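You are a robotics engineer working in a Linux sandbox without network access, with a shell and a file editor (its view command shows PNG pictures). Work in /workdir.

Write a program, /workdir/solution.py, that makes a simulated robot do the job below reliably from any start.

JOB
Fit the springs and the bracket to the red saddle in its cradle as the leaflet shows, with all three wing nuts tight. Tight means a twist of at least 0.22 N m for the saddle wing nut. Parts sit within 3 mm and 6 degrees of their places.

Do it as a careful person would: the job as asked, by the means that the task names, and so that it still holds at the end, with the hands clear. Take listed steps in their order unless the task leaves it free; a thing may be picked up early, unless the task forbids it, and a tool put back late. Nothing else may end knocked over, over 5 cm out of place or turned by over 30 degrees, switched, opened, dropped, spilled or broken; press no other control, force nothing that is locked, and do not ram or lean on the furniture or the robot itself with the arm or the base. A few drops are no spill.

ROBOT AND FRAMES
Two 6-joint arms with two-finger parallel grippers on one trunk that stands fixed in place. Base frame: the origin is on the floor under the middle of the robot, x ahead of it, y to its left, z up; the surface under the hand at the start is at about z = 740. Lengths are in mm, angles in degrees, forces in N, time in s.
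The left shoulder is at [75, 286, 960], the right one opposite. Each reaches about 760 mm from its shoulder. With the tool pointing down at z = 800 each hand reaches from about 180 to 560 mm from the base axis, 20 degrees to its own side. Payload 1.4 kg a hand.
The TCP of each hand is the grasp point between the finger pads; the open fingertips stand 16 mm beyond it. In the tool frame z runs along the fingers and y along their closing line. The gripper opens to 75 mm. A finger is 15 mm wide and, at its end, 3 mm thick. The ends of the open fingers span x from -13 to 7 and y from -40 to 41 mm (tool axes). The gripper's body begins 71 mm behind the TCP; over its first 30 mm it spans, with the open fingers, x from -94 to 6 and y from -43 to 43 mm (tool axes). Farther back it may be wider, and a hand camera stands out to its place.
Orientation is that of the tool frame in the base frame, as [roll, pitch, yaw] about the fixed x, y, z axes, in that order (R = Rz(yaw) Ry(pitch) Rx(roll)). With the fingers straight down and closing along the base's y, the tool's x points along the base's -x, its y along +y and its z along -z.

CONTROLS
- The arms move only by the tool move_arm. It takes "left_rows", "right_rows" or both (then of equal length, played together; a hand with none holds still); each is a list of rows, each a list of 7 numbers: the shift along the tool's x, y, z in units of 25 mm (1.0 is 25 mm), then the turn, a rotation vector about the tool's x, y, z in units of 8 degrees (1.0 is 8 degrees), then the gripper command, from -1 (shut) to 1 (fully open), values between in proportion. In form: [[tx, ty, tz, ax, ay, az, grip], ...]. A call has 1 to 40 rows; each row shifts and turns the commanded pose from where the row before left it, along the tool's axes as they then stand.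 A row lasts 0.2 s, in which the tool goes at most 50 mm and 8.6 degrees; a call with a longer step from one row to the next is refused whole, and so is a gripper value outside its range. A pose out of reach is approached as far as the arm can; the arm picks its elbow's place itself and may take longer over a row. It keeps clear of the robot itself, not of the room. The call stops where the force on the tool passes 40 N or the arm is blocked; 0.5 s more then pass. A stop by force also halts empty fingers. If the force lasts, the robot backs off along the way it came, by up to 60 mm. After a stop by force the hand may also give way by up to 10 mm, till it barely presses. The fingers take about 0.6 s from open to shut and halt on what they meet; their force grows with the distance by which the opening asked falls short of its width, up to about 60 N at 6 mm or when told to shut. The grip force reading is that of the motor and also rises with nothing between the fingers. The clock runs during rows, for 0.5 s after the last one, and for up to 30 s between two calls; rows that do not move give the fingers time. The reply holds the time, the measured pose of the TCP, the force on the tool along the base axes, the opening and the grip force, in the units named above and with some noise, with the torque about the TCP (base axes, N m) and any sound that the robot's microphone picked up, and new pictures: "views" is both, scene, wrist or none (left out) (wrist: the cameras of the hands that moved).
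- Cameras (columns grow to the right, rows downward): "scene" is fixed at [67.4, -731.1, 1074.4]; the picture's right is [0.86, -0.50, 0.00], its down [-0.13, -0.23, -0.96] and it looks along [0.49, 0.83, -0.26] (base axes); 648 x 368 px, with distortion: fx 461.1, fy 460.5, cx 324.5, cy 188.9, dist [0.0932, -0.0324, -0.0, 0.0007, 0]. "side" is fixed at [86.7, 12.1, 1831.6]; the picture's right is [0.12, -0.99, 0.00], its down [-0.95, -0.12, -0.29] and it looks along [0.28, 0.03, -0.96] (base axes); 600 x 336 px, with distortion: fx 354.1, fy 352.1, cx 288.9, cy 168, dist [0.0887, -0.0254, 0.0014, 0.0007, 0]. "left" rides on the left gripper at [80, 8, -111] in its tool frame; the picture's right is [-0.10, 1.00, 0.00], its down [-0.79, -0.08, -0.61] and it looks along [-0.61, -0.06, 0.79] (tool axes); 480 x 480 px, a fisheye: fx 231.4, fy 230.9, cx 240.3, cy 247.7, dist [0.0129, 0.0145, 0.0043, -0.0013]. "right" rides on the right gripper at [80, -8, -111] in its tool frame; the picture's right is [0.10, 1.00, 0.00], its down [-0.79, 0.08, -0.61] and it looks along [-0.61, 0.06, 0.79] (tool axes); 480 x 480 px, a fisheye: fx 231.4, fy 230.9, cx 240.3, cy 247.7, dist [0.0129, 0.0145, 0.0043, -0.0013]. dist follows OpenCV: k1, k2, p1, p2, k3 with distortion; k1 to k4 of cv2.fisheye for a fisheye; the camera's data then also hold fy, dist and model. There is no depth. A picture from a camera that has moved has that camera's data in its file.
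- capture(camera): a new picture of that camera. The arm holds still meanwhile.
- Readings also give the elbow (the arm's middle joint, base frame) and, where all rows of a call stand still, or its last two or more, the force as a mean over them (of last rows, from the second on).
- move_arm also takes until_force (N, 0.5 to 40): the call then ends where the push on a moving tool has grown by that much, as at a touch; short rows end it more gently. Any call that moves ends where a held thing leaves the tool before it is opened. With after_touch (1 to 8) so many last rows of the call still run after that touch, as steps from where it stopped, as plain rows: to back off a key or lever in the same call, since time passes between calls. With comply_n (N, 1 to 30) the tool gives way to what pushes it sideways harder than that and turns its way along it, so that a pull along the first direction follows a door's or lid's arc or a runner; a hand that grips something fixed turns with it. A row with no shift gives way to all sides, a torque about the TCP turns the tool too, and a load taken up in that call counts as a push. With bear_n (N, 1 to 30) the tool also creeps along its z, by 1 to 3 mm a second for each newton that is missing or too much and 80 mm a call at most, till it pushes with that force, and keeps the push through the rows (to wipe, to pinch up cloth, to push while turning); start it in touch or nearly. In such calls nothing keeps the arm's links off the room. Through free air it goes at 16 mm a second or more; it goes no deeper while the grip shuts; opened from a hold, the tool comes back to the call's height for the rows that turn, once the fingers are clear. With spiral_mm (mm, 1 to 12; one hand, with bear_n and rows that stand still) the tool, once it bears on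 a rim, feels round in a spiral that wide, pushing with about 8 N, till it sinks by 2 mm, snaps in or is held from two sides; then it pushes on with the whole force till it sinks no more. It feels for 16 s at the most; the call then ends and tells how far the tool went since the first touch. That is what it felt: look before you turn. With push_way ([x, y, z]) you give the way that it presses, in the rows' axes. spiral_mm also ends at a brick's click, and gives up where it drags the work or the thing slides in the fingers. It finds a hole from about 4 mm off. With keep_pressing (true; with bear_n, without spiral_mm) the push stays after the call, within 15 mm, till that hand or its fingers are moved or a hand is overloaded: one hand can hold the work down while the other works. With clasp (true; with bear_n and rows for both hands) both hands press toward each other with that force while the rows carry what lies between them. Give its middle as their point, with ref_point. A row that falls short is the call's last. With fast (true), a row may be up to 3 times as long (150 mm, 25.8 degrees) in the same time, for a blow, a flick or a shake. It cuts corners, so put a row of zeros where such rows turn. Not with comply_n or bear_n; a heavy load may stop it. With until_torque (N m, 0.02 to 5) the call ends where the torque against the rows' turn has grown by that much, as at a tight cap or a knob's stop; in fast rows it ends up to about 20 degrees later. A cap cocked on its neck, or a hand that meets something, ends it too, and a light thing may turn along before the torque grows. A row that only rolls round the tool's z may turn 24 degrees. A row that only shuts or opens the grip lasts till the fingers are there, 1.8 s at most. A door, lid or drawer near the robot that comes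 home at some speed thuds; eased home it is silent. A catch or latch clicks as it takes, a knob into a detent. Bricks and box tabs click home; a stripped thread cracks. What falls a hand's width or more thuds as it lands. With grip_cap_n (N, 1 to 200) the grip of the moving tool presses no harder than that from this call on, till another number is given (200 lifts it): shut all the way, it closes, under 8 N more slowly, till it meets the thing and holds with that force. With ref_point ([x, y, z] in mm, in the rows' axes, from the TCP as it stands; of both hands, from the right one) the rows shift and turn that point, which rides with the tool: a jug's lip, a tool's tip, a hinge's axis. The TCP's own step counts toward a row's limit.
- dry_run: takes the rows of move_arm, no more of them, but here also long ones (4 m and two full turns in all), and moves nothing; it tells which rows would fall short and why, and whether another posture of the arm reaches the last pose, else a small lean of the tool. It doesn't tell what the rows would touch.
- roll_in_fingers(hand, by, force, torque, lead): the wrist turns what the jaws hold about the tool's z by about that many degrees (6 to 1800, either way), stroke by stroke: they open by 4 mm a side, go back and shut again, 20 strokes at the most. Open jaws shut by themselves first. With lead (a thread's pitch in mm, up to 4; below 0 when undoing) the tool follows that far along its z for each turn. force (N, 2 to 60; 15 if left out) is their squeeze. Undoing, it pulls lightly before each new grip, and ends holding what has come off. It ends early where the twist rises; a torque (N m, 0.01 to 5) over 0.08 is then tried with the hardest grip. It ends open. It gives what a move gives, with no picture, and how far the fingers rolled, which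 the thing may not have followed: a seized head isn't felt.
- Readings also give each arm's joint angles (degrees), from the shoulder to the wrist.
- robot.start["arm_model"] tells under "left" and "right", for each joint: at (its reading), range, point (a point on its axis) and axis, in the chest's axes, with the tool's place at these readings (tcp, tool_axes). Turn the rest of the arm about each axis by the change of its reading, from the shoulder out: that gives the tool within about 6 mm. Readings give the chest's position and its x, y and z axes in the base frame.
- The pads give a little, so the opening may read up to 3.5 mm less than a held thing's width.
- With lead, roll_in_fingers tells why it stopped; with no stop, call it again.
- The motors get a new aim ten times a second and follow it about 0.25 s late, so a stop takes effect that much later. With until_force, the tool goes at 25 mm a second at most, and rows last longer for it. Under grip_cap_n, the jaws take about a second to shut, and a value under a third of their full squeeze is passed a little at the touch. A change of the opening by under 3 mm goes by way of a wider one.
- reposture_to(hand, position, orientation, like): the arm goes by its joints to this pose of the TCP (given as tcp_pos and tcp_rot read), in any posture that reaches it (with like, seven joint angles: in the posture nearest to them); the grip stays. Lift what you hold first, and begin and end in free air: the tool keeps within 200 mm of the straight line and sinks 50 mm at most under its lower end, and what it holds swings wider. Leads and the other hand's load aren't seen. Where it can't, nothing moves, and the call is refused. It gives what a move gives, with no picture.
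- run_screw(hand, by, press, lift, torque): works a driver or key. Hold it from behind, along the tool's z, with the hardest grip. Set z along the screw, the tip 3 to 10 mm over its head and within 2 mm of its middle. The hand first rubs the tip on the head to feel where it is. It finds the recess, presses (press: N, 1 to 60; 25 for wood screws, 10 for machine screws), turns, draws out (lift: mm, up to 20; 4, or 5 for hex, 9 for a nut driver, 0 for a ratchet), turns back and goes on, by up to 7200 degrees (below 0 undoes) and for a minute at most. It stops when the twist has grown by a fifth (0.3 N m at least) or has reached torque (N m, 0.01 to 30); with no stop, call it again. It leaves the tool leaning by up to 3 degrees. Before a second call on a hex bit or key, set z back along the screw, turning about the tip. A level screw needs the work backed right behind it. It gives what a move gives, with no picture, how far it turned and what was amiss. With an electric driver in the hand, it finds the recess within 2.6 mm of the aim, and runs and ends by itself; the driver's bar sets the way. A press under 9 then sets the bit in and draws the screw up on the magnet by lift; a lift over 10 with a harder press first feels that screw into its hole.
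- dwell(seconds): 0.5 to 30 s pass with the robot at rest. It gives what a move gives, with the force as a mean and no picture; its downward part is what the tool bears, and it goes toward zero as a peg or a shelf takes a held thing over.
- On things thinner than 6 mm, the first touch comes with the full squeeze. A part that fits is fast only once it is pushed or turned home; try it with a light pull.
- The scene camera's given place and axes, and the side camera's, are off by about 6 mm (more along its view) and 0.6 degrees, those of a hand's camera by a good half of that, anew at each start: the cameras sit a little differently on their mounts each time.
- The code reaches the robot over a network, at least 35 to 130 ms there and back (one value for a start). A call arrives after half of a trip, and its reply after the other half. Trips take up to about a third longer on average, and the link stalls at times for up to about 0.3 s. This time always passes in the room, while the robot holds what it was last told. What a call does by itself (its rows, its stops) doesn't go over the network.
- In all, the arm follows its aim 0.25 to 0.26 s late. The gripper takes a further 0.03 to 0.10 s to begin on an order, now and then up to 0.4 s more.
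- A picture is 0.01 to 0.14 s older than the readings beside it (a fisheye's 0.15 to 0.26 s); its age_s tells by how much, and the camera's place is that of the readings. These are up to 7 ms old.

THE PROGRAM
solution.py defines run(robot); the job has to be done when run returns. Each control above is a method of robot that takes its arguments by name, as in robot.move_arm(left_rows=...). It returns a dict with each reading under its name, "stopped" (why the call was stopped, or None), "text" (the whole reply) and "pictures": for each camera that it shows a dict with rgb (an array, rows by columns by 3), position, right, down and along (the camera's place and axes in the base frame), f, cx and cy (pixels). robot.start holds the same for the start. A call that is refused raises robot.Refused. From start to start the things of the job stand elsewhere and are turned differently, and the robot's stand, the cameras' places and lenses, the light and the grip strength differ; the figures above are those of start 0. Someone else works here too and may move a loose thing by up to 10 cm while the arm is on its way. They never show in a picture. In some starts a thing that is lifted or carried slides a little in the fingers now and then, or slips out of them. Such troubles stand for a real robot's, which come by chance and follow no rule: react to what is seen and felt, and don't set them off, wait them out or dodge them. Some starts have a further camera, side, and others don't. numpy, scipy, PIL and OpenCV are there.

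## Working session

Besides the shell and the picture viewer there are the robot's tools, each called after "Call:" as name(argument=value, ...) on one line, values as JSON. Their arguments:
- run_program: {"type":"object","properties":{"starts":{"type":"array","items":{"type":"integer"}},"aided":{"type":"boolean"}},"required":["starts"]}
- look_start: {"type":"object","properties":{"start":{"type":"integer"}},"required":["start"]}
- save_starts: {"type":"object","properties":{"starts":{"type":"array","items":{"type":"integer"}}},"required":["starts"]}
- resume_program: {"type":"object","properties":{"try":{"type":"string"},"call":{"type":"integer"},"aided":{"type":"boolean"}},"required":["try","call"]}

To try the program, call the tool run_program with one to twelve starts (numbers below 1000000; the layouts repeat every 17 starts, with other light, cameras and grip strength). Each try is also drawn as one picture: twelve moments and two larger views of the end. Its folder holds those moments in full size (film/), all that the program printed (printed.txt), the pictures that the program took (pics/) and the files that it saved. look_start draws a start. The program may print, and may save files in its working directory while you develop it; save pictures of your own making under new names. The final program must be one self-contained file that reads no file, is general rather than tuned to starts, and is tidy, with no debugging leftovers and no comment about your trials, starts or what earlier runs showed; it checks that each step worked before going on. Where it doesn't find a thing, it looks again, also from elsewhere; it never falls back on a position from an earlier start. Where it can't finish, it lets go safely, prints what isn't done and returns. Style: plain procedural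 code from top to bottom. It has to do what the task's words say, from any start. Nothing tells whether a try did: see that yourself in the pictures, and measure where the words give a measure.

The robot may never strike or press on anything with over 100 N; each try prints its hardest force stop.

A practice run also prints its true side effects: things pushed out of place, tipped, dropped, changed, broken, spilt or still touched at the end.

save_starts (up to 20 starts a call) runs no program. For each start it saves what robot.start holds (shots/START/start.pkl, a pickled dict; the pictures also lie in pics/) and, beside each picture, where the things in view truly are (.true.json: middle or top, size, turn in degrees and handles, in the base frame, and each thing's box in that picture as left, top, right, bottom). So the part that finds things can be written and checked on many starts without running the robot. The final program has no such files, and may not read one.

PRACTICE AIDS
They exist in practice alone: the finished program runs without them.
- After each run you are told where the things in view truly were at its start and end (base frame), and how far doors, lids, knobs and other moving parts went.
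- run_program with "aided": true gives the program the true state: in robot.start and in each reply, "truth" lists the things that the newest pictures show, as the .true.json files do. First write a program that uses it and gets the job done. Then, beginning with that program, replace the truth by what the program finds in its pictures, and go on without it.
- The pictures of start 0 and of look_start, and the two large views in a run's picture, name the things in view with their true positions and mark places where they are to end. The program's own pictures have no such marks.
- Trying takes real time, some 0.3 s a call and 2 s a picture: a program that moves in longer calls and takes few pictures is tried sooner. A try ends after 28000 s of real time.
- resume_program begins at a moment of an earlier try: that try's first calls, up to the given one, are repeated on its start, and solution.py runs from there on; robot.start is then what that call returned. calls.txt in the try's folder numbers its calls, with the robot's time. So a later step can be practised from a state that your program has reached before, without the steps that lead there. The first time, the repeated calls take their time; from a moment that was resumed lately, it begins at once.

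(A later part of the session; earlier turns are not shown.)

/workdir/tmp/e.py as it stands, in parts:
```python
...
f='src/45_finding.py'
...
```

Call:
run_program(starts=[292,293,294,295,296,297])

```text
start 292: the program ran to its end; ended at 3052 s after 1356 calls; force stops 1, the hardest at 40 N; side effects: none; picture: runs/021_start292/film.png
truly, at the start (base frame, mm): rubber pad middle [442.0, -5.0, 746.0], turned -18.0 degrees; saddle washer middle [425.0, -60.0, 756.0], turned -119.0 degrees; rubber pad middle [486.0, -103.0, 755.0], turned 134.0 degrees; saddle washer middle [351.0, -77.0, 750.0], turned -78.0 degrees; rubber pad middle [645.0, -144.0, 753.0], turned -70.0 degrees; saddle washer middle [427.0, -169.0, 754.0], turned -104.0 degrees; coil spring middle [572.0, -210.0, 769.0], turned 46.0 degrees; spring cup middle [501.0, -290.0, 745.0], turned 69.0 degrees; coil spring middle [288.0, -241.0, 754.0], turned 134.0 degrees; spring cup middle [687.0, -57.0, 745.0], turned -60.0 degrees; nose spacer middle [413.0, -262.0, 762.0], turned 94.0 degrees; saddle bracket middle [464.0, 495.0, 777.0], turned -5.0 degrees; saddle wing nut middle [554.0, -100.0, 760.0], turned -146.0 degrees; saddle wing nut middle [325.0, -133.0, 760.0], turned -28.0 degrees; saddle wing nut middle [378.0, 1.0, 749.0], turned 8.0 degrees; red saddle middle [465.0, 189.0, 789.0], turned -90.0 degrees
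truly, at the end (base frame, mm): rubber pad middle [522.0, 251.0, 764.0], turned 49.0 degrees; saddle washer middle [464.0, 67.0, 814.0], turned -49.0 degrees; rubber pad middle [407.0, 251.0, 764.0], turned 127.0 degrees; saddle washer middle [522.0, 251.0, 813.0], turned -22.0 degrees; rubber pad middle [465.0, 67.0, 764.0], turned 14.0 degrees; saddle washer middle [407.0, 251.0, 813.0], turned 152.0 degrees; coil spring middle [522.0, 251.0, 786.0], turned 156.0 degrees; spring cup middle [522.0, 251.0, 804.0], turned -36.0 degrees; coil spring middle [407.0, 251.0, 786.0], turned 172.0 degrees; spring cup middle [407.0, 251.0, 804.0], turned 14.0 degrees; nose spacer middle [464.0, 68.0, 787.0], turned -129.0 degrees; saddle bracket middle [464.0, 159.0, 846.0], turned -90.0 degrees; saddle wing nut middle [523.0, 251.0, 826.0], turned 168.0 degrees; saddle wing nut middle [407.0, 251.0, 826.0], turned 89.0 degrees; saddle wing nut middle [465.0, 67.0, 826.0], turned 87.0 degrees; knurled nut middle [490.0, -467.0, 874.0], turned -90.0 degrees
Twists read on the wing nuts: 0.46, 0.48, 0.49 N m
Done.

start 293: the program ran to its end; ended at 2450 s after 1246 calls; force stops 0; side effects: none; picture: runs/021_start293/film.png
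truly, at the start (base frame, mm): rubber pad middle [305.0, 22.0, 746.0], turned 51.0 degrees; saddle washer middle [457.0, -67.0, 750.0], turned -101.0 degrees; rubber pad middle [571.0, -84.0, 755.0], turned 164.0 degrees; saddle washer middle [384.0, -140.0, 750.0], turned -80.0 degrees; rubber pad middle [691.0, -125.0, 746.0], turned 132.0 degrees; saddle washer middle [451.0, -121.0, 750.0], turned -105.0 degrees; coil spring middle [733.0, -194.0, 760.0], turned 29.0 degrees; spring cup middle [509.0, -115.0, 754.0], turned -168.0 degrees; coil spring middle [522.0, -276.0, 760.0], turned 43.0 degrees; spring cup middle [321.0, 100.0, 745.0], turned -156.0 degrees; nose spacer middle [597.0, -162.0, 771.0], turned -144.0 degrees; saddle bracket middle [431.0, 471.0, 777.0], turned 177.0 degrees; saddle wing nut middle [539.0, -182.0, 760.0], turned -23.0 degrees; saddle wing nut middle [359.0, -296.0, 751.0], turned 3.0 degrees; saddle wing nut middle [357.0, -9.0, 753.0], turned -79.0 degrees; pedal block middle [445.0, -335.0, 776.0], turned -80.0 degrees
truly, at the end (base frame, mm): rubber pad middle [523.0, 250.0, 764.0], turned -180.0 degrees; saddle washer middle [522.0, 251.0, 813.0], turned -12.0 degrees; rubber pad middle [407.0, 251.0, 764.0], turned 59.0 degrees; saddle washer middle [407.0, 252.0, 813.0], turned -28.0 degrees; rubber pad middle [464.0, 67.0, 764.0], turned -137.0 degrees; saddle washer middle [464.0, 67.0, 814.0], turned -150.0 degrees; coil spring middle [407.0, 251.0, 786.0], turned 49.0 degrees; spring cup middle [406.0, 252.0, 804.0], turned -170.0 degrees; coil spring middle [523.0, 250.0, 786.0], turned -178.0 degrees; spring cup middle [523.0, 250.0, 804.0], turned -26.0 degrees; nose spacer middle [464.0, 67.0, 787.0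], turned -102.0 degrees; saddle bracket middle [464.0, 159.0, 846.0], turned -91.0 degrees; saddle wing nut middle [407.0, 251.0, 826.0], turned 10.0 degrees; saddle wing nut middle [523.0, 251.0, 826.0], turned 148.0 degrees; saddle wing nut middle [464.0, 67.0, 826.0], turned 161.0 degrees; knurled nut middle [490.0, -467.0, 874.0], turned -90.0 degrees
Twists read on the wing nuts: 0.42, 0.41, 0.55 N m
Done.

start 294: the program ran to its end; ended at 2187 s after 1027 calls; force stops 0; side effects: none; picture: runs/021_start294/film.png
truly, at the start (base frame, mm): rubber pad middle [313.0, 19.0, 746.0], turned 34.0 degrees; saddle washer middle [469.0, -57.0, 750.0], turned -82.0 degrees; rubber pad middle [365.0, -79.0, 755.0], turned -175.0 degrees; saddle washer middle [413.0, -121.0, 758.0], turned -97.0 degrees; rubber pad middle [618.0, -244.0, 746.0], turned 133.0 degrees; saddle washer middle [357.0, -128.0, 750.0], turned -94.0 degrees; coil spring middle [535.0, 3.0, 762.0], turned -10.0 degrees; spring cup middle [475.0, -155.0, 754.0], turned -108.0 degrees; coil spring middle [465.0, -102.0, 769.0], turned 98.0 degrees; spring cup middle [528.0, -81.0, 754.0], turned 171.0 degrees; nose spacer middle [510.0, -211.0, 771.0], turned 73.0 degrees; saddle bracket middle [413.0, 486.0, 777.0], turned -35.0 degrees; saddle wing nut middle [580.0, -87.0, 760.0], turned -95.0 degrees; saddle wing nut middle [312.0, 107.0, 751.0], turned -71.0 degrees; saddle wing nut middle [697.0, -158.0, 751.0], turned 108.0 degrees; knurled nut middle [490.0, -467.0, 874.0], turned -90.0 degrees
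truly, at the end (base frame, mm): rubber pad middle [524.0, 250.0, 764.0], turned 77.0 degrees; saddle washer middle [524.0, 251.0, 813.0], turned -67.0 degrees; rubber pad middle [408.0, 252.0, 764.0], turned -136.0 degrees; saddle washer middle [409.0, 252.0, 813.0], turned -125.0 degrees; rubber pad middle [464.0, 67.0, 764.0], turned -87.0 degrees; saddle washer middle [463.0, 67.0, 814.0], turned 121.0 degrees; coil spring middle [408.0, 252.0, 786.0], turned -147.0 degrees; spring cup middle [408.0, 252.0, 804.0], turned 138.0 degrees; coil spring middle [524.0, 250.0, 786.0], turned 108.0 degrees; spring cup middle [524.0, 250.0, 804.0], turned 170.0 degrees; nose spacer middle [463.0, 67.0, 787.0], turned -68.0 degrees; saddle bracket middle [465.0, 159.0, 846.0], turned -91.0 degrees; saddle wing nut middle [408.0, 252.0, 826.0], turned 121.0 degrees; saddle wing nut middle [524.0, 251.0, 826.0], turned 138.0 degrees; saddle wing nut middle [464.0, 67.0, 826.0], turned -15.0 degrees; knurled nut middle [490.0, -467.0, 874.0], turned -90.0 degrees
Twists read on the wing nuts: 0.42, 0.45, 0.57 N m
Done.

start 295: the program ran to its end; ended at 2391 s after 1057 calls; force stops 0; side effects: none; picture: runs/021_start295/film.png
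truly, at the start (base frame, mm): rubber pad middle [450.0, -265.0, 746.0], turned 21.0 degrees; saddle washer middle [411.0, -70.0, 750.0], turned -89.0 degrees; rubber pad middle [528.0, -271.0, 746.0], turned 174.0 degrees; saddle washer middle [490.0, -67.0, 750.0], turned -96.0 degrees; rubber pad middle [712.0, -134.0, 746.0], turned -9.0 degrees; saddle washer middle [398.0, -120.0, 756.0], turned -90.0 degrees; coil spring middle [557.0, -65.0, 769.0], turned -71.0 degrees; spring cup middle [670.0, -219.0, 745.0], turned 176.0 degrees; coil spring middle [507.0, -134.0, 769.0], turned -114.0 degrees; spring cup middle [322.0, 99.0, 745.0], turned -90.0 degrees; nose spacer middle [354.0, -311.0, 762.0], turned 6.0 degrees; saddle bracket middle [423.0, 497.0, 777.0], turned 11.0 degrees; saddle wing nut middle [717.0, -64.0, 751.0], turned 28.0 degrees; saddle wing nut middle [312.0, 202.0, 751.0], turned -82.0 degrees; saddle wing nut middle [497.0, -3.0, 752.0], turned 139.0 degrees; red saddle middle [465.0, 189.0, 789.0], turned -90.0 degrees
truly, at the end (base frame, mm): rubber pad middle [407.0, 252.0, 764.0], turned -79.0 degrees; saddle washer middle [523.0, 252.0, 813.0], turned 68.0 degrees; rubber pad middle [523.0, 252.0, 764.0], turned 78.0 degrees; saddle washer middle [465.0, 69.0, 814.0], turned 131.0 degrees; rubber pad middle [465.0, 68.0, 764.0], turned 95.0 degrees; saddle washer middle [407.0, 253.0, 813.0], turned 151.0 degrees; coil spring middle [523.0, 251.0, 786.0], turned -68.0 degrees; spring cup middle [407.0, 252.0, 804.0], turned -34.0 degrees; coil spring middle [407.0, 252.0, 786.0], turned 153.0 degrees; spring cup middle [523.0, 252.0, 804.0], turned -68.0 degrees; nose spacer middle [464.0, 68.0, 787.0], turned 155.0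 degrees; saddle bracket middle [466.0, 161.0, 846.0], turned -90.0 degrees; saddle wing nut middle [466.0, 68.0, 826.0], turned -91.0 degrees; saddle wing nut middle [524.0, 252.0, 826.0], turned 160.0 degrees; saddle wing nut middle [408.0, 252.0, 826.0], turned -61.0 degrees; knurled nut middle [490.0, -467.0, 874.0], turned -90.0 degrees
Twists read on the wing nuts: 0.42, 0.47, 0.49 N m
Done.

start 296: the program ran to its end; ended at 2316 s after 1022 calls; force stops 0; side effects: none; picture: runs/021_start296/film.png
truly, at the start (base frame, mm): rubber pad middle [642.0, -152.0, 746.0], turned 84.0 degrees; saddle washer middle [343.0, -22.0, 750.0], turned -83.0 degrees; rubber pad middle [429.0, 12.0, 755.0], turned -13.0 degrees; saddle washer middle [323.0, -82.0, 750.0], turned -90.0 degrees; rubber pad middle [550.0, -188.0, 746.0], turned -17.0 degrees; saddle washer middle [363.0, -116.0, 750.0], turned -82.0 degrees; coil spring middle [635.0, -62.0, 754.0], turned 90.0 degrees; spring cup middle [451.0, -54.0, 754.0], turned -6.0 degrees; coil spring middle [479.0, -204.0, 760.0], turned 165.0 degrees; spring cup middle [277.0, 123.0, 745.0], turned -57.0 degrees; nose spacer middle [682.0, -22.0, 762.0], turned 117.0 degrees; saddle bracket middle [400.0, 553.0, 777.0], turned 18.0 degrees; saddle wing nut middle [274.0, -58.0, 760.0], turned -105.0 degrees; saddle wing nut middle [526.0, -43.0, 760.0], turned -106.0 degrees; saddle wing nut middle [433.0, -108.0, 760.0], turned -27.0 degrees; red saddle middle [415.0, 240.0, 789.0], turned -90.0 degrees
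truly, at the end (base frame, mm): rubber pad middle [413.0, 119.0, 764.0], turned -157.0 degrees; saddle washer middle [472.0, 303.0, 813.0], turned -16.0 degrees; rubber pad middle [473.0, 302.0, 764.0], turned -164.0 degrees; saddle washer middle [356.0, 304.0, 813.0], turned -24.0 degrees; rubber pad middle [357.0, 303.0, 764.0], turned 31.0 degrees; saddle washer middle [412.0, 119.0, 814.0], turned -11.0 degrees; coil spring middle [357.0, 304.0, 786.0], turned -91.0 degrees; spring cup middle [357.0, 304.0, 804.0], turned 52.0 degrees; coil spring middle [473.0, 302.0, 786.0], turned -21.0 degrees; spring cup middle [473.0, 302.0, 804.0], turned 162.0 degrees; nose spacer middle [413.0, 119.0, 787.0], turned 106.0 degrees; saddle bracket middle [414.0, 211.0, 846.0], turned -91.0 degrees; saddle wing nut middle [413.0, 119.0, 826.0], turned -31.0 degrees; saddle wing nut middle [357.0, 303.0, 826.0], turned 129.0 degrees; saddle wing nut middle [473.0, 302.0, 826.0], turned 148.0 degrees; knurled nut middle [440.0, -417.0, 874.0], turned -90.0 degrees
Twists read on the wing nuts: 0.45, 0.45, 0.49 N m
Done.

start 297: the program ran to its end; ended at 2412 s after 1064 calls; force stops 0; side effects: none; picture: runs/021_start297/film.png
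truly, at the start (base frame, mm): rubber pad middle [315.0, 12.0, 746.0], turned 152.0 degrees; saddle washer middle [377.0, -70.0, 750.0], turned -89.0 degrees; rubber pad middle [553.0, -78.0, 755.0], turned -7.0 degrees; saddle washer middle [500.0, -157.0, 750.0], turned -101.0 degrees; rubber pad middle [738.0, -82.0, 746.0], turned 145.0 degrees; saddle washer middle [367.0, -154.0, 750.0], turned -85.0 degrees; coil spring middle [697.0, -225.0, 760.0], turned -106.0 degrees; spring cup middle [312.0, 167.0, 745.0], turned 8.0 degrees; coil spring middle [366.0, -295.0, 760.0], turned -166.0 degrees; spring cup middle [479.0, -106.0, 754.0], turned 128.0 degrees; nose spacer middle [634.0, -62.0, 771.0], turned 117.0 degrees; saddle bracket middle [596.0, 503.0, 777.0], turned 2.0 degrees; saddle wing nut middle [295.0, -227.0, 747.0], turned 124.0 degrees; saddle wing nut middle [473.0, -283.0, 751.0], turned -177.0 degrees; saddle wing nut middle [573.0, -155.0, 760.0], turned -86.0 degrees; pedal block middle [445.0, -335.0, 776.0], turned -80.0 degrees
truly, at the end (base frame, mm): rubber pad middle [524.0, 251.0, 764.0], turned -156.0 degrees; saddle washer middle [524.0, 250.0, 813.0], turned -40.0 degrees; rubber pad middle [408.0, 252.0, 764.0], turned -2.0 degrees; saddle washer middle [464.0, 68.0, 814.0], turned 122.0 degrees; rubber pad middle [464.0, 67.0, 764.0], turned -164.0 degrees; saddle washer middle [408.0, 252.0, 813.0], turned -79.0 degrees; coil spring middle [408.0, 252.0, 786.0], turned -97.0 degrees; spring cup middle [524.0, 251.0, 804.0], turned -82.0 degrees; coil spring middle [523.0, 251.0, 786.0], turned 5.0 degrees; spring cup middle [408.0, 252.0, 804.0], turned 107.0 degrees; nose spacer middle [464.0, 66.0, 787.0], turned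 111.0 degrees; saddle bracket middle [465.0, 158.0, 846.0], turned -91.0 degrees; saddle wing nut middle [464.0, 67.0, 826.0], turned 158.0 degrees; saddle wing nut middle [524.0, 251.0, 826.0], turned -115.0 degrees; saddle wing nut middle [408.0, 252.0, 826.0], turned 107.0 degrees; knurled nut middle [490.0, -467.0, 874.0], turned -90.0 degrees
Twists read on the wing nuts: 0.41, 0.49, 0.58 N m
Done.
```

```bash
cd /workdir; ls runs/021_start292 | head; head -3 runs/021_start292/calls.txt | cut -c1-200; for s in 292 293 294 295 296 297; do echo $s; grep -n -i "stop\|left the\|slip\|thud" runs/021_start$s/calls.txt | cut -c1-200 | head -8; done; stat -c '%y %n' runs/021_start29*/film.png
```

```text
calls.txt
film
film.png
pics
printed.txt
solution.py
1 0.8 s reposture_to
2 1.6 s reposture_to
3 5.2 s move_arm
292
293
294
295
296
297
1970-01-01 00:00:00.000000000 +0000 runs/021_start292/film.png
1970-01-01 00:00:00.000000000 +0000 runs/021_start293/film.png
1970-01-01 00:00:00.000000000 +0000 runs/021_start294/film.png
1970-01-01 00:00:00.000000000 +0000 runs/021_start295/film.png
1970-01-01 00:00:00.000000000 +0000 runs/021_start296/film.png
1970-01-01 00:00:00.000000000 +0000 runs/021_start297/film.png
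```

View /workdir/runs/021_start292/film.png

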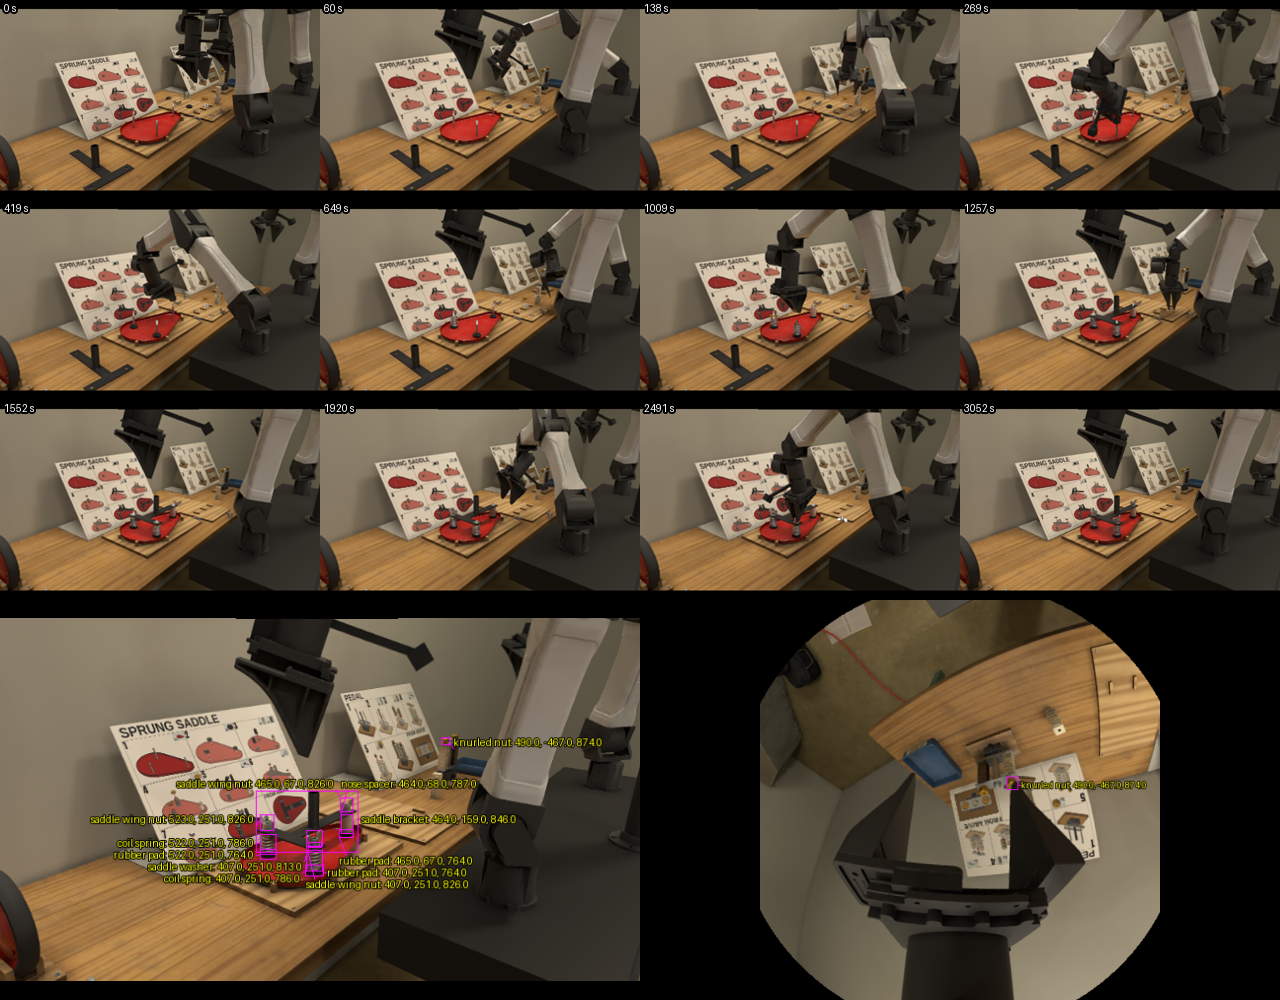

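```bash
cd /workdir && cat > dev/stops.py <<'EOF'
import sys,glob
for d in sorted(glob.glob('/workdir/runs/'+sys.argv[1]+'*')):
    C=[l.split() for l in open(d+'/calls.txt')]
    print(d[-12:],len(C),len(glob.glob(d+'/pics/*.png')))
    if len(sys.argv)>2:
        lo,hi=map(float,sys.argv[2:4]);k=0;s=''
        for c in C:
            k+=c[3]=='capture'
            if lo<=float(c[1])<=hi: s+={'move_arm':'m','capture':' [%d@%d] '%(k,float(c[1])),'reposture_to':'R','dwell':'d'}[c[3]]
        print(s)
EOF
python dev/stops.py 021_start292 1200 2000; ls runs/021_start292/pics | sed -n '1,4p;$p'; cat runs/021_start292/pics/$(ls runs/021_start292/pics | grep json | tail -1) | head -c 600
```

```text
021_start292 1356 218
mRm [113@1207] m [114@1214] mm [115@1224] m [116@1228] m [117@1238] mmmmmmmm [118@1248] Rmmmmmmm [119@1272] m [120@1278] mm [121@1289] m [122@1293] mm [123@1314] mmmmmmm [124@1323] mm [125@1330] mmmmmmmmmmmmRm [126@1356] m [127@1360] mm [128@1372] Rm [129@1381] mm [130@1393] m [131@1397] m [132@1403] mmmmmmm [133@1413] mmmmmmRm [134@1437] m [135@1443] mm [136@1454] m [137@1458] mm [138@1476] mmmmmmm [139@1486] mm [140@1496] mmmmmmmmmmmmmmmRm [141@1536] m [142@1540] mm [143@1558] m [144@1564] m [145@1569] mm [146@1579] m [147@1587] mmmmmmmmmm [148@1600] Rmmmmmmmm [149@1630] mmmmmmm [150@1640] mm [151@1648] mmmmmmmmmmmm [152@1668] mmmmmmmmmmmRmmm [153@1694] mmmmmmmmmmmmmmmmmmmmmmmmmmmmmmmmmmmmmmmmmmmmRmmmmmmmmmmmmmmmmmmmmmmmmmmmmmmmmmmmmmmmmmmmmmmmRm [154@1904] m [155@1908] mm [156@1919] m [157@1924] m [158@1932] mmmmmmRm [159@1942] mmmmm [160@1955] m [161@1959] mm [162@1970] m [163@1975] mm [164@1989] m [165@1995] 
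000_left.json
000_left.png
000_right.json
000_right.png
999_left.png
{"position": [329.4, 297.9, 955.5], "right": [0.5174, 0.8557, 0.0009], "down": [0.6099, -0.3695, 0.701], "along": [0.6002, -0.3622, -0.7131], "f": 231.4, "cx": 240.3, "cy": 247.7, "fy": 230.9, "dist": [0.0129, 0.0145, 0.0043, -0.0013], "model": "fisheye", "age_s": 0.196}
```

```bash
cd /workdir && python dev/stops.py 021_start292 1990 3100 | python -c "
import sys,re
print(re.sub(r'm{4,}',lambda m:'m%d'%len(m[0]),sys.stdin.read()))"; python dev/stops.py 021_start292 130 1200 | python -c "
import sys,re
print(re.sub(r'm{4,}',lambda m:'m%d'%len(m[0]),re.sub(r' \[(\d+)@\d+\] ',r'(\1)',sys.stdin.read())))"; ls runs/021_start292/pics | grep png | sed -n '150,156p'
```

```text
021_start292 1356 218
m [165@1995] m [166@2000] mm [167@2010] m [168@2021] Rm [169@2028] mm [170@2041] m [171@2044] m [172@2057] m7 [173@2067] m6Rm [174@2089] m [175@2095] mm [176@2109] m [177@2113] mm [178@2132] m8 [179@2144] Rm8 [180@2173] m [181@2179] m [182@2184] mm [183@2196] mm [184@2213] m7 [185@2223] Rmm [186@2230] m12 [187@2250] m9Rmmm [188@2277] m44Rm60 [189@2492] m18 [190@2523] Rm [191@2529] mm [192@2541] md [193@2546] mm [194@2560] m9 [195@2572] Rm7 [196@2590] m [197@2596] m [198@2601] mm [199@2613] m [200@2623] m7 [201@2633] Rm7 [202@2654] m [203@2660] m [204@2665] mm [205@2677] mRm [206@2694] m8 [207@2705] mm [208@2710] m11 [209@2729] m10Rmmm [210@2753] m49Rm40Rm4 [211@2968] m12Rmmm [212@2992] m9 [213@3001] mmmRm15 [214@3027] m16Rmm

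021_start292 1356 218
m(25)m(26)Rm(27)md(28)m(29)m8(30)mm(31)m10Rm(32)m(33)md(34)m7d(35)mm(36)m10Rm(37)m(38)mm(39)m(40)m(41)m(42)m(43)m7(44)Rm7(45)m(46)mm(47)m(48)mm(49)m7(50)mm(51)m10Rm(52)m(53)mm(54)Rm(55)m(56)m(57)m(58)m6(59)m7Rm(60)m(61)mm(62)m(63)mm(64)m6(65)mm(66)m10Rm(67)m(68)mm(69)m(70)mm(71)m(72)m(73)m7(74)Rm7(75)m(76)mm(77)m(78)mm(79)m6(80)mm(81)m10Rm(82)m(83)mm(84)m7(85)Rmmd(86)m11(87)Rm(88)m(89)m7(90)m8(91)m7(92)mm(93)m10Rm(94)m(95)mRmd(96)m7d(97)m8(98)m7(99)mm(100)m15Rm(101)m(102)m(103)m6(104)mm(105)m11Rm(106)m(107)m(108)m7(109)mm(110)m15Rm(111)m(112)

581_right.png
591_right.png
593_right.png
596_right.png
598_right.png
601_left.png
610_left.png
```

```bash
cd /workdir && cat > dev/caps.py <<'EOF'
import sys,glob,cv2,numpy as np
d='/workdir/runs/'+sys.argv[1];C=[l.split() for l in open(d+'/calls.txt') if 'capture' in l]
F=sorted(glob.glob(d+'/pics/*.png'),key=lambda f:int(f.split('/')[-1].split('_')[0]));F=[f for f in F if not f.split('/')[-1].startswith('000')]
I=[]
for k in map(int,sys.argv[2:]):
    im=cv2.imread(F[k-1])[90:410,80:400].copy();cv2.putText(im,'%d @%s'%(k,C[k-1][1]),(3,14),0,.5,(0,255,255));I.append(im)
while len(I)%4:I.append(I[0]*0)
cv2.imwrite('/workdir/tmp/a.png',np.vstack([np.hstack(I[i:i+4]) for i in range(0,len(I),4)]))
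EOF
rm -f tmp/a.png; python dev/caps.py 021_start292 156 158 159 161 165 168 172 173
```

```text
(no output)
```

View /workdir/tmp/a.png

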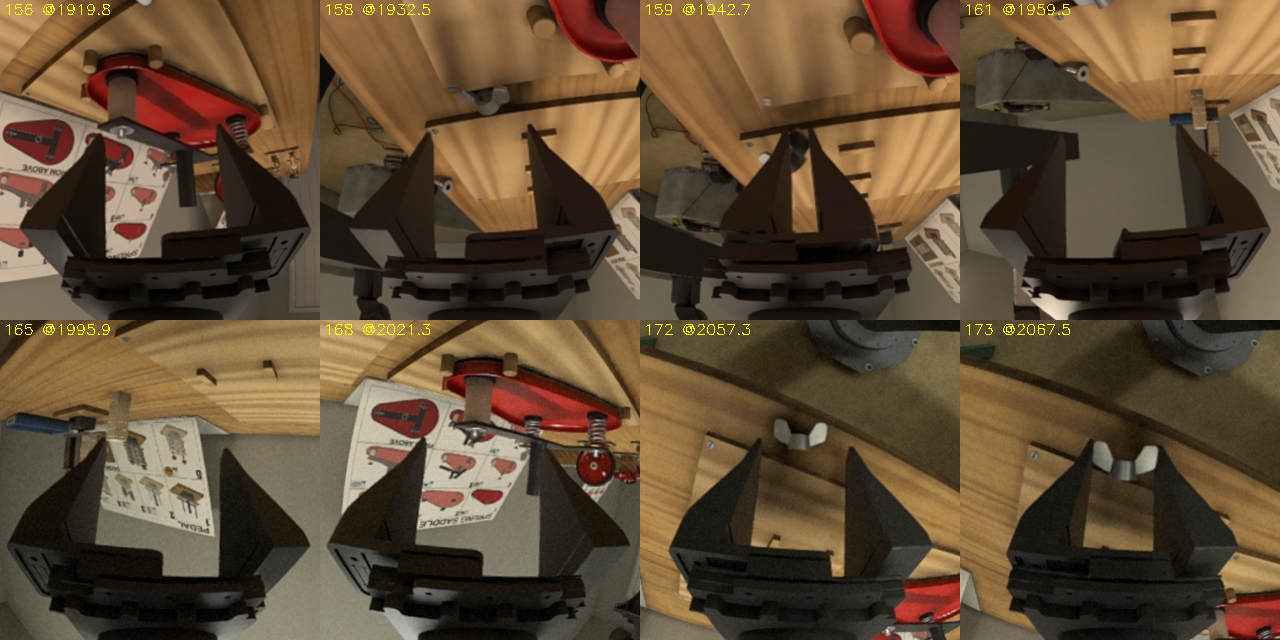

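```bash
cd /workdir && cmp solution.py tmp/final_v7.py && cmp solution.py runs/021_start292/solution.py && echo unchanged; pgrep -fa "dev/" || true
```

```text
unchanged
445 bash /dev/fd/3
12650 bash /dev/fd/3
12651 bash /dev/fd/3
```

Call:
run_program(starts=[298,299,300,301,302,303])

```text
start 298: the program ran to its end; ended at 2288 s after 1097 calls; force stops 0; side effects: none; picture: runs/022_start298/film.png
truly, at the start (base frame, mm): rubber pad middle [583.0, -232.0, 755.0], turned -91.0 degrees; saddle washer middle [468.0, -148.0, 750.0], turned -77.0 degrees; rubber pad middle [585.0, -159.0, 755.0], turned 170.0 degrees; saddle washer middle [367.0, -114.0, 750.0], turned -109.0 degrees; rubber pad middle [475.0, -250.0, 755.0], turned -57.0 degrees; saddle washer middle [531.0, -198.0, 750.0], turned -110.0 degrees; coil spring middle [469.0, -193.0, 769.0], turned 84.0 degrees; spring cup middle [536.0, -65.0, 749.0], turned -149.0 degrees; coil spring middle [528.0, -148.0, 769.0], turned -168.0 degrees; spring cup middle [346.0, -335.0, 745.0], turned 59.0 degrees; nose spacer middle [303.0, -230.0, 762.0], turned -73.0 degrees; saddle bracket middle [471.0, 446.0, 777.0], turned 68.0 degrees; saddle wing nut middle [326.0, 104.0, 751.0], turned 4.0 degrees; saddle wing nut middle [717.0, -145.0, 751.0], turned 154.0 degrees; saddle wing nut middle [309.0, 44.0, 751.0], turned -131.0 degrees; pedal block middle [445.0, -385.0, 776.0], turned -80.0 degrees
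truly, at the end (base frame, mm): rubber pad middle [408.0, 203.0, 764.0], turned -90.0 degrees; saddle washer middle [409.0, 203.0, 813.0], turned -35.0 degrees; rubber pad middle [463.0, 18.0, 764.0], turned -121.0 degrees; saddle washer middle [524.0, 202.0, 813.0], turned -68.0 degrees; rubber pad middle [524.0, 201.0, 764.0], turned 98.0 degrees; saddle washer middle [463.0, 18.0, 814.0], turned -107.0 degrees; coil spring middle [408.0, 203.0, 786.0], turned -75.0 degrees; spring cup middle [408.0, 204.0, 804.0], turned -82.0 degrees; coil spring middle [524.0, 201.0, 786.0], turned -170.0 degrees; spring cup middle [524.0, 201.0, 804.0], turned -121.0 degrees; nose spacer middle [463.0, 18.0, 787.0], turned 28.0 degrees; saddle bracket middle [464.0, 110.0, 846.0], turned -91.0 degrees; saddle wing nut middle [524.0, 201.0, 826.0], turned 125.0 degrees; saddle wing nut middle [463.0, 18.0, 826.0], turned 17.0 degrees; saddle wing nut middle [408.0, 203.0, 826.0], turned -72.0 degrees; knurled nut middle [490.0, -517.0, 874.0], turned -90.0 degrees
Twists read on the wing nuts: 0.46, 0.49, 0.52 N m
Done.

start 299: the program ran to its end; ended at 2299 s after 1033 calls; force stops 0; side effects: none; picture: runs/022_start299/film.png
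truly, at the start (base frame, mm): rubber pad middle [364.0, -16.0, 755.0], turned -17.0 degrees; saddle washer middle [270.0, -42.0, 750.0], turned -82.0 degrees; rubber pad middle [269.0, -220.0, 746.0], turned -2.0 degrees; saddle washer middle [385.0, -102.0, 750.0], turned -105.0 degrees; rubber pad middle [215.0, -34.0, 753.0], turned 170.0 degrees; saddle washer middle [292.0, -128.0, 754.0], turned -103.0 degrees; coil spring middle [543.0, -197.0, 760.0], turned 118.0 degrees; spring cup middle [209.0, 260.0, 745.0], turned 115.0 degrees; coil spring middle [628.0, -16.0, 760.0], turned -154.0 degrees; spring cup middle [455.0, -67.0, 754.0], turned 21.0 degrees; nose spacer middle [458.0, -207.0, 762.0], turned 45.0 degrees; saddle bracket middle [400.0, 598.0, 777.0], turned -175.0 degrees; saddle wing nut middle [229.0, 87.0, 751.0], turned -59.0 degrees; saddle wing nut middle [392.0, -222.0, 751.0], turned -103.0 degrees; saddle wing nut middle [438.0, -10.0, 760.0], turned -146.0 degrees; pedal block middle [345.0, -285.0, 776.0], turned -80.0 degrees
truly, at the end (base frame, mm): rubber pad middle [423.0, 302.0, 764.0], turned -158.0 degrees; saddle washer middle [308.0, 302.0, 813.0], turned -39.0 degrees; rubber pad middle [307.0, 302.0, 764.0], turned 151.0 degrees; saddle washer middle [423.0, 303.0, 813.0], turned -69.0 degrees; rubber pad middle [366.0, 119.0, 764.0], turned 127.0 degrees; coil spring middle [423.0, 302.0, 786.0], turned -150.0 degrees; spring cup middle [307.0, 303.0, 804.0], turned 55.0 degrees; coil spring middle [307.0, 302.0, 786.0], turned -155.0 degrees; spring cup middle [423.0, 303.0, 804.0], turned 80.0 degrees; nose spacer middle [365.0, 119.0, 787.0], turned 44.0 degrees; saddle bracket middle [366.0, 210.0, 846.0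], turned -90.0 degrees; saddle wing nut middle [307.0, 302.0, 826.0], turned -117.0 degrees; saddle wing nut middle [366.0, 119.0, 826.0], turned 25.0 degrees; saddle wing nut middle [423.0, 303.0, 826.0], turned -51.0 degrees; knurled nut middle [390.0, -417.0, 874.0], turned -90.0 degrees; knurled nut middle [390.0, -483.0, 874.0], turned -90.0 degrees
Twists read on the wing nuts: 0.41, 0.40, 0.54 N m
Done.

start 300: the program ran to its end; ended at 2745 s after 1185 calls; force stops 0; side effects: none; picture: runs/022_start300/film.png
truly, at the start (base frame, mm): rubber pad middle [555.0, -81.0, 755.0], turned 175.0 degrees; saddle washer middle [477.0, -107.0, 750.0], turned -123.0 degrees; rubber pad middle [722.0, -176.0, 746.0], turned 129.0 degrees; saddle washer middle [379.0, -126.0, 750.0], turned -110.0 degrees; rubber pad middle [636.0, -255.0, 746.0], turned 92.0 degrees; saddle washer middle [361.0, -175.0, 750.0], turned -75.0 degrees; coil spring middle [555.0, 3.0, 762.0], turned 64.0 degrees; spring cup middle [705.0, -104.0, 745.0], turned 32.0 degrees; coil spring middle [482.0, -244.0, 754.0], turned 1.0 degrees; spring cup middle [546.0, -263.0, 745.0], turned -62.0 degrees; nose spacer middle [584.0, -144.0, 771.0], turned 170.0 degrees; saddle bracket middle [484.0, 554.0, 777.0], turned 1.0 degrees; saddle wing nut middle [460.0, -292.0, 751.0], turned -173.0 degrees; saddle wing nut middle [311.0, -96.0, 751.0], turned -85.0 degrees; saddle wing nut middle [421.0, -252.0, 751.0], turned -1.0 degrees; red saddle middle [465.0, 189.0, 789.0], turned -90.0 degrees
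truly, at the end (base frame, mm): rubber pad middle [524.0, 251.0, 764.0], turned 154.0 degrees; saddle washer middle [409.0, 253.0, 813.0], turned -77.0 degrees; rubber pad middle [463.0, 68.0, 764.0], turned -148.0 degrees; saddle washer middle [523.0, 251.0, 813.0], turned -68.0 degrees; rubber pad middle [408.0, 253.0, 764.0], turned 82.0 degrees; saddle washer middle [463.0, 68.0, 814.0], turned -76.0 degrees; coil spring middle [524.0, 251.0, 786.0], turned -17.0 degrees; spring cup middle [408.0, 253.0, 804.0], turned -49.0 degrees; coil spring middle [408.0, 253.0, 786.0], turned -42.0 degrees; spring cup middle [524.0, 251.0, 804.0], turned -84.0 degrees; nose spacer middle [463.0, 68.0, 787.0], turned -171.0 degrees; saddle bracket middle [465.0, 160.0, 846.0], turned -91.0 degrees; saddle wing nut middle [464.0, 68.0, 826.0], turned 157.0 degrees; saddle wing nut middle [408.0, 253.0, 826.0], turned -28.0 degrees; saddle wing nut middle [524.0, 251.0, 826.0], turned -32.0 degrees; knurled nut middle [490.0, -467.0, 874.0], turned -90.0 degrees
Twists read on the wing nuts: 0.43, 0.47, 0.49 N m
Done.

start 301: the program ran to its end; ended at 2736 s after 1369 calls; force stops 0; side effects: none; picture: runs/022_start301/film.png
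truly, at the start (base frame, mm): rubber pad middle [789.0, -252.0, 746.0], turned 135.0 degrees; saddle washer middle [459.0, -221.0, 750.0], turned -86.0 degrees; rubber pad middle [637.0, -261.0, 755.0], turned 137.0 degrees; saddle washer middle [514.0, -317.0, 750.0], turned -61.0 degrees; rubber pad middle [392.0, -430.0, 746.0], turned -55.0 degrees; saddle washer middle [411.0, -317.0, 750.0], turned -60.0 degrees; coil spring middle [782.0, -323.0, 760.0], turned -144.0 degrees; spring cup middle [374.0, -138.0, 745.0], turned 28.0 degrees; coil spring middle [562.0, -260.0, 769.0], turned 100.0 degrees; spring cup middle [622.0, -320.0, 754.0], turned 70.0 degrees; nose spacer middle [413.0, -231.0, 771.0], turned 77.0 degrees; saddle bracket middle [461.0, 347.0, 777.0], turned -117.0 degrees; saddle wing nut middle [465.0, -434.0, 751.0], turned -46.0 degrees; saddle wing nut middle [382.0, -26.0, 751.0], turned -104.0 degrees; saddle wing nut middle [580.0, -406.0, 751.0], turned -167.0 degrees; pedal block middle [495.0, -485.0, 776.0], turned -80.0 degrees
truly, at the end (base frame, mm): rubber pad middle [513.0, -81.0, 764.0], turned -176.0 degrees; saddle washer middle [513.0, -81.0, 813.0], turned 102.0 degrees; rubber pad middle [458.0, 103.0, 764.0], turned -157.0 degrees; saddle washer middle [574.0, 101.0, 813.0], turned 108.0 degrees; rubber pad middle [574.0, 101.0, 764.0], turned 73.0 degrees; saddle washer middle [459.0, 104.0, 813.0], turned 28.0 degrees; coil spring middle [458.0, 103.0, 786.0], turned -122.0 degrees; spring cup middle [574.0, 101.0, 804.0], turned 135.0 degrees; coil spring middle [574.0, 101.0, 786.0], turned -119.0 degrees; spring cup middle [458.0, 103.0, 804.0], turned 158.0 degrees; nose spacer middle [513.0, -81.0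, 787.0], turned 16.0 degrees; saddle bracket middle [514.0, 11.0, 845.0], turned -91.0 degrees; saddle wing nut middle [513.0, -81.0, 826.0], turned -121.0 degrees; saddle wing nut middle [574.0, 102.0, 826.0], turned 158.0 degrees; saddle wing nut middle [458.0, 104.0, 826.0], turned 144.0 degrees; tail reflector middle [392.0, 510.0, 761.0], turned -90.0 degrees
Twists read on the wing nuts: 0.49, 0.51, 0.70 N m
Done.

start 302: the program ran to its end; ended at 2723 s after 1317 calls; force stops 0; side effects: none; picture: runs/022_start302/film.png
truly, at the start (base frame, mm): rubber pad middle [556.0, -83.0, 755.0], turned -55.0 degrees; saddle washer middle [413.0, -106.0, 750.0], turned -73.0 degrees; rubber pad middle [362.0, 51.0, 746.0], turned 177.0 degrees; saddle washer middle [410.0, -156.0, 750.0], turned -69.0 degrees; rubber pad middle [717.0, -130.0, 746.0], turned -146.0 degrees; saddle washer middle [534.0, -216.0, 750.0], turned -102.0 degrees; coil spring middle [604.0, -321.0, 760.0], turned 123.0 degrees; spring cup middle [348.0, 125.0, 745.0], turned 162.0 degrees; coil spring middle [756.0, -266.0, 760.0], turned 138.0 degrees; spring cup middle [364.0, -30.0, 745.0], turned 83.0 degrees; nose spacer middle [537.0, -138.0, 771.0], turned 151.0 degrees; saddle bracket middle [474.0, 455.0, 777.0], turned -80.0 degrees; saddle wing nut middle [339.0, -129.0, 751.0], turned 54.0 degrees; saddle wing nut middle [543.0, -299.0, 751.0], turned -36.0 degrees; saddle wing nut middle [378.0, -296.0, 751.0], turned 151.0 degrees; pedal block middle [495.0, -385.0, 776.0], turned -80.0 degrees
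truly, at the end (base frame, mm): rubber pad middle [458.0, 203.0, 764.0], turned -76.0 degrees; saddle washer middle [574.0, 202.0, 813.0], turned 41.0 degrees; rubber pad middle [574.0, 201.0, 764.0], turned -88.0 degrees; saddle washer middle [458.0, 203.0, 813.0], turned -7.0 degrees; rubber pad middle [513.0, 19.0, 764.0], turned -6.0 degrees; saddle washer middle [513.0, 18.0, 814.0], turned 141.0 degrees; coil spring middle [574.0, 201.0, 786.0], turned 7.0 degrees; spring cup middle [574.0, 202.0, 804.0], turned -108.0 degrees; coil spring middle [459.0, 203.0, 786.0], turned -162.0 degrees; spring cup middle [458.0, 203.0, 804.0], turned -87.0 degrees; nose spacer middle [513.0, 19.0, 787.0], turned 123.0 degrees; saddle bracket middle [515.0, 110.0, 845.0], turned -91.0 degrees; saddle wing nut middle [574.0, 202.0, 826.0], turned 3.0 degrees; saddle wing nut middle [513.0, 19.0, 826.0], turned -140.0 degrees; saddle wing nut middle [458.0, 204.0, 826.0], turned 154.0 degrees; knurled nut middle [540.0, -517.0, 874.0], turned -90.0 degrees
Twists read on the wing nuts: 0.46, 0.51, 0.55 N m
Done.

start 303: the program ran to its end; ended at 2239 s after 1042 calls; force stops 0; side effects: none; picture: runs/022_start303/film.png
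truly, at the start (base frame, mm): rubber pad middle [287.0, -217.0, 746.0], turned -35.0 degrees; saddle washer middle [304.0, -12.0, 750.0], turned -100.0 degrees; rubber pad middle [274.0, 190.0, 746.0], turned 142.0 degrees; saddle washer middle [346.0, -2.0, 755.0], turned -88.0 degrees; rubber pad middle [656.0, -29.0, 746.0], turned -153.0 degrees; saddle washer middle [320.0, -86.0, 750.0], turned -116.0 degrees; coil spring middle [613.0, -189.0, 760.0], turned 32.0 degrees; spring cup middle [545.0, -182.0, 745.0], turned -180.0 degrees; coil spring middle [443.0, -220.0, 760.0], turned -121.0 degrees; spring cup middle [388.0, -216.0, 745.0], turned -172.0 degrees; nose spacer middle [524.0, -43.0, 771.0], turned 108.0 degrees; saddle bracket middle [416.0, 566.0, 777.0], turned 177.0 degrees; saddle wing nut middle [414.0, 48.0, 753.0], turned -51.0 degrees; saddle wing nut middle [264.0, 98.0, 751.0], turned -97.0 degrees; saddle wing nut middle [444.0, -46.0, 760.0], turned 145.0 degrees; pedal block middle [395.0, -285.0, 776.0], turned -80.0 degrees
truly, at the end (base frame, mm): rubber pad middle [357.0, 303.0, 764.0], turned 75.0 degrees; saddle washer middle [473.0, 302.0, 813.0], turned -69.0 degrees; rubber pad middle [473.0, 302.0, 764.0], turned 4.0 degrees; saddle washer middle [413.0, 119.0, 814.0], turned 97.0 degrees; rubber pad middle [413.0, 119.0, 764.0], turned -63.0 degrees; saddle washer middle [357.0, 304.0, 813.0], turned -74.0 degrees; coil spring middle [357.0, 303.0, 786.0], turned 40.0 degrees; spring cup middle [357.0, 304.0, 804.0], turned -79.0 degrees; coil spring middle [473.0, 301.0, 786.0], turned -38.0 degrees; spring cup middle [473.0, 302.0, 804.0], turned -88.0 degrees; nose spacer middle [412.0, 118.0, 787.0], turned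 108.0 degrees; saddle bracket middle [414.0, 211.0, 846.0], turned -91.0 degrees; saddle wing nut middle [413.0, 119.0, 826.0], turned 8.0 degrees; saddle wing nut middle [357.0, 304.0, 826.0], turned 119.0 degrees; saddle wing nut middle [473.0, 302.0, 826.0], turned -76.0 degrees; knurled nut middle [440.0, -483.0, 874.0], turned -90.0 degrees
Twists read on the wing nuts: 0.43, 0.49, 0.51 N m
Done.
```

```bash
cd /workdir; for r in 022_start299 022_start300 022_start301 022_start302 021_start293; do python dev/stops.py $r 130 3100 | python -c "
import sys,re
print(re.sub(r'm+',lambda m:'m%d'%len(m[0]) if len(m[0])>2 else '',re.sub(r' \[(\d+)@\d+\] ',r' \1 ',sys.stdin.read())).replace('  ',' '))"; done
```

```text
022_start299 1033 148
 26 27 m7 28 m3 29 m11R 30 31 32 m7 33 m8 34 m7 35 36 m10R 37 38 R 39 40 41 42 43 m7 44 m6R 45 46 47 48 49 m9 50 R 51 m11R 52 53 54 m6 55 Rm9 56 m6 57 58 m10R 59 60 61 m6 62 Rm8 63 m8 64 65 m10R 66 67 68 m6 69 Rd 70 m11 71 R 72 d 73 m7d 74 75 m10R 76 77 78 m7 79 80 m10R 81 82 83 m7 84 85 m15 86 Rm7 87 88 89 90 91 m7 92 R 93 m12R 94 95 d 96 97 98 99 100 101 m7 102 103 m14R 104 105 106 m8 107 108 m11R 109 110 111 112 113 114 115 m7 116 Rm7 117 118 119 120 121 m7 122 123 m11R 124 125 126 m7 127 128 m9Rm3 129 m49Rm31R 130 m8 131 132 m10Rm3 133 m45Rm5 134 m39 135 m7 136 Rm7R 137 m7 138 139 m9Rm3 140 m44Rm6 141 m3Rm30Rm3 142 m27Rm3 143 m12Rm3 144 m13R

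022_start300 1185 217
d 24 25 26 R 27 d 28 d 29 m7d 30 31 m11R 32 33 34 m7 35 m8 36 m7 37 38 m10R 39 40 Rd 41 m11d 42 m8 43 m7 44 45 m11R 46 47 48 49 50 51 52 m8 53 Rm7R 54 55 56 57 58 m6 59 R 60 m11R 61 62 63 64 65 66 67 m6 68 Rm7 69 70 71 72 73 m6 74 75 m10R 76 77 78 m6 79 Rd 80 m11R 81 82 83 m8 84 m8 85 m7 86 87 m10R 88 89 R 90 m9d 91 m8 92 m7 93 94 m15R 95 96 97 m6 98 99 m13R 100 101 d 102 m9d 103 R 104 m11 105 R 106 R 107 m8 108 m8 109 m7 110 111 m10R 112 113 R 114 m7 115 116 m11Rd 117 118 119 m6 120 m8 121 m7 122 123 m10Rm3 124 m45Rm6 125 m18R 126 127 128 129 130 m6 131 m6R 132 133 134 135 R 136 m7 137 138 m13 139 m9Rm3 140 m45Rm8 141 m19 142 143 144 145 146 147 Rd 148 149 d 150 151 152 153 154 155 R 156 157 158 159 160 161 162 163 164 d 165 166 167 d 168 169 R 170 d 171 172 173 d 174 d 175 176 177 R 178 179 180 181 182 183 184 d 185 186 187 188 d 189 190 191 R 192 193 194 195 196 197 198 199 R 200 201 202 203 d 204 205 m6 206 m9 207 m8 208 R 209 m12 210 m45Rm14Rm3 211 m12Rm3 212 m12Rm3 213 m18RR

022_start301 1369 153
 25 d 26 R 27 28 m7 29 m3 30 m10R 31 32 33 m7 34 35 m12R 36 37 m11 38 R 39 40 41 d 42 m11R 43 44 45 46 d 47 m7d 48 m6R 49 m7 50 51 m10R 52 53 54 m9 55 m8 56 m6 57 58 m8R 59 60 Rd 61 m8d 62 m7R 63 64 65 66 d 67 m6d 68 69 m11R 70 71 72 m7 73 R 74 m13R 75 76 d 77 m10d 78 R 79 m12R 80 81 82 m7 83 84 m11R 85 86 87 m6 88 89 m15R 90 91 92 m7 93 m8 94 m8 95 Rm4R 96 97 98 99 d 100 m9 101 R 102 m11 103 R 104 105 m7 106 Rm9d 107 m12d 108 R 109 m11 110 R 111 112 m7 113 R 114 m11 115 R 116 117 m7 118 119 m11Rm3 120 m83Rm32d 121 m37 122 m9 123 m3d 124 m13d 125 m16d 126 m13d 127 m14Rd 128 m13d 129 m13d 130 m13Rm7 131 132 133 134 R 135 m7 136 m6R 137 m7 138 139 m9Rm3 140 m44Rm46 141 m16 142 m8 143 R 144 m10 145 m10Rm3 146 m87Rm36Rm3 147 m45Rm3 148 m12Rm3 149 m32RR

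022_start302 1317 163
 25 26 Rd 27 d 28 29 m7 30 31 m10R 32 33 34 35 36 37 38 m7 39 Rm7 40 41 42 43 44 m7 45 46 m10R 47 48 d 49 m6d 50 Rm8 51 m7 52 53 m12R 54 55 56 m6 57 Rm8 58 m7 59 60 m10R 61 62 d 63 m6d 64 Rm8 65 m6 66 67 m10R 68 69 70 m6 71 R 72 m11 73 R 74 75 m8 76 77 m10R 78 79 80 m8 81 82 m15R 83 84 85 m6 86 87 m16 88 Rm7 89 90 91 92 93 m6 94 R 95 m12R 96 97 98 m7 99 m8 100 m8 101 102 m10 103 m11R 104 105 R 106 m7 107 m8 108 m8 109 110 m10R 111 112 R 113 m9 114 m8 115 m8 116 m6R 117 118 119 120 121 m7 122 Rm3 123 m10R 124 125 126 m8 127 m3 128 m9Rm3d 129 m83Rm10 130 m3Rm30d 131 m30R 132 m6 133 m7Rd 134 m12d 135 m6R 136 137 138 139 140 m6 141 m6R 142 143 144 145 Rd 146 m8d 147 148 m12Rm3 149 m44Rm6 150 m3Rm37 151 m14 152 m7 153 R 154 m12Rm3 155 m83Rm20 156 m3Rm39Rm3 157 m27Rm3 158 m13Rm3 159 m13RR

021_start293 1246 142
 25 26 Rd 27 28 29 m7 30 31 m10R 32 33 34 m8 35 m8 36 m7 37 38 m10R 39 40 Rd 41 m8d 42 43 m10R 44 45 46 m6 47 m8 48 m6 49 50 m10R 51 52 R 53 m6 54 m8 55 m6 56 57 m10R 58 59 R 60 m6 61 d 62 m8R 63 64 65 m7 66 67 m12R 68 69 d 70 m7d 71 72 m14R 73 74 75 m6 76 77 m14R 78 79 80 m7 81 m8 82 m7 83 84 m10R 85 86 R 87 m7 88 m8 89 m8 90 91 m10R 92 93 R 94 m7 95 96 m10R 97 98 99 m6 100 m8 101 m7 102 m3 103 m9Rm3 104 m44Rm11 105 m3Rm8 106 m3Rm60R 107 m6 108 m7R 109 m7 110 111 m9Rm3 112 m44Rm6 113 m3Rm8 114 m3Rm53R 115 116 117 118 119 m7 120 Rm7 121 122 123 124 R 125 m8 126 127 m10 128 m10 129 m10 130 m8Rm3 131 m13 132 m9Rm3 133 m44Rm6 134 m3Rm39Rm3 135 m29Rm3 136 m10Rm50 137 m11Rm34Rm3 138 m16R
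```

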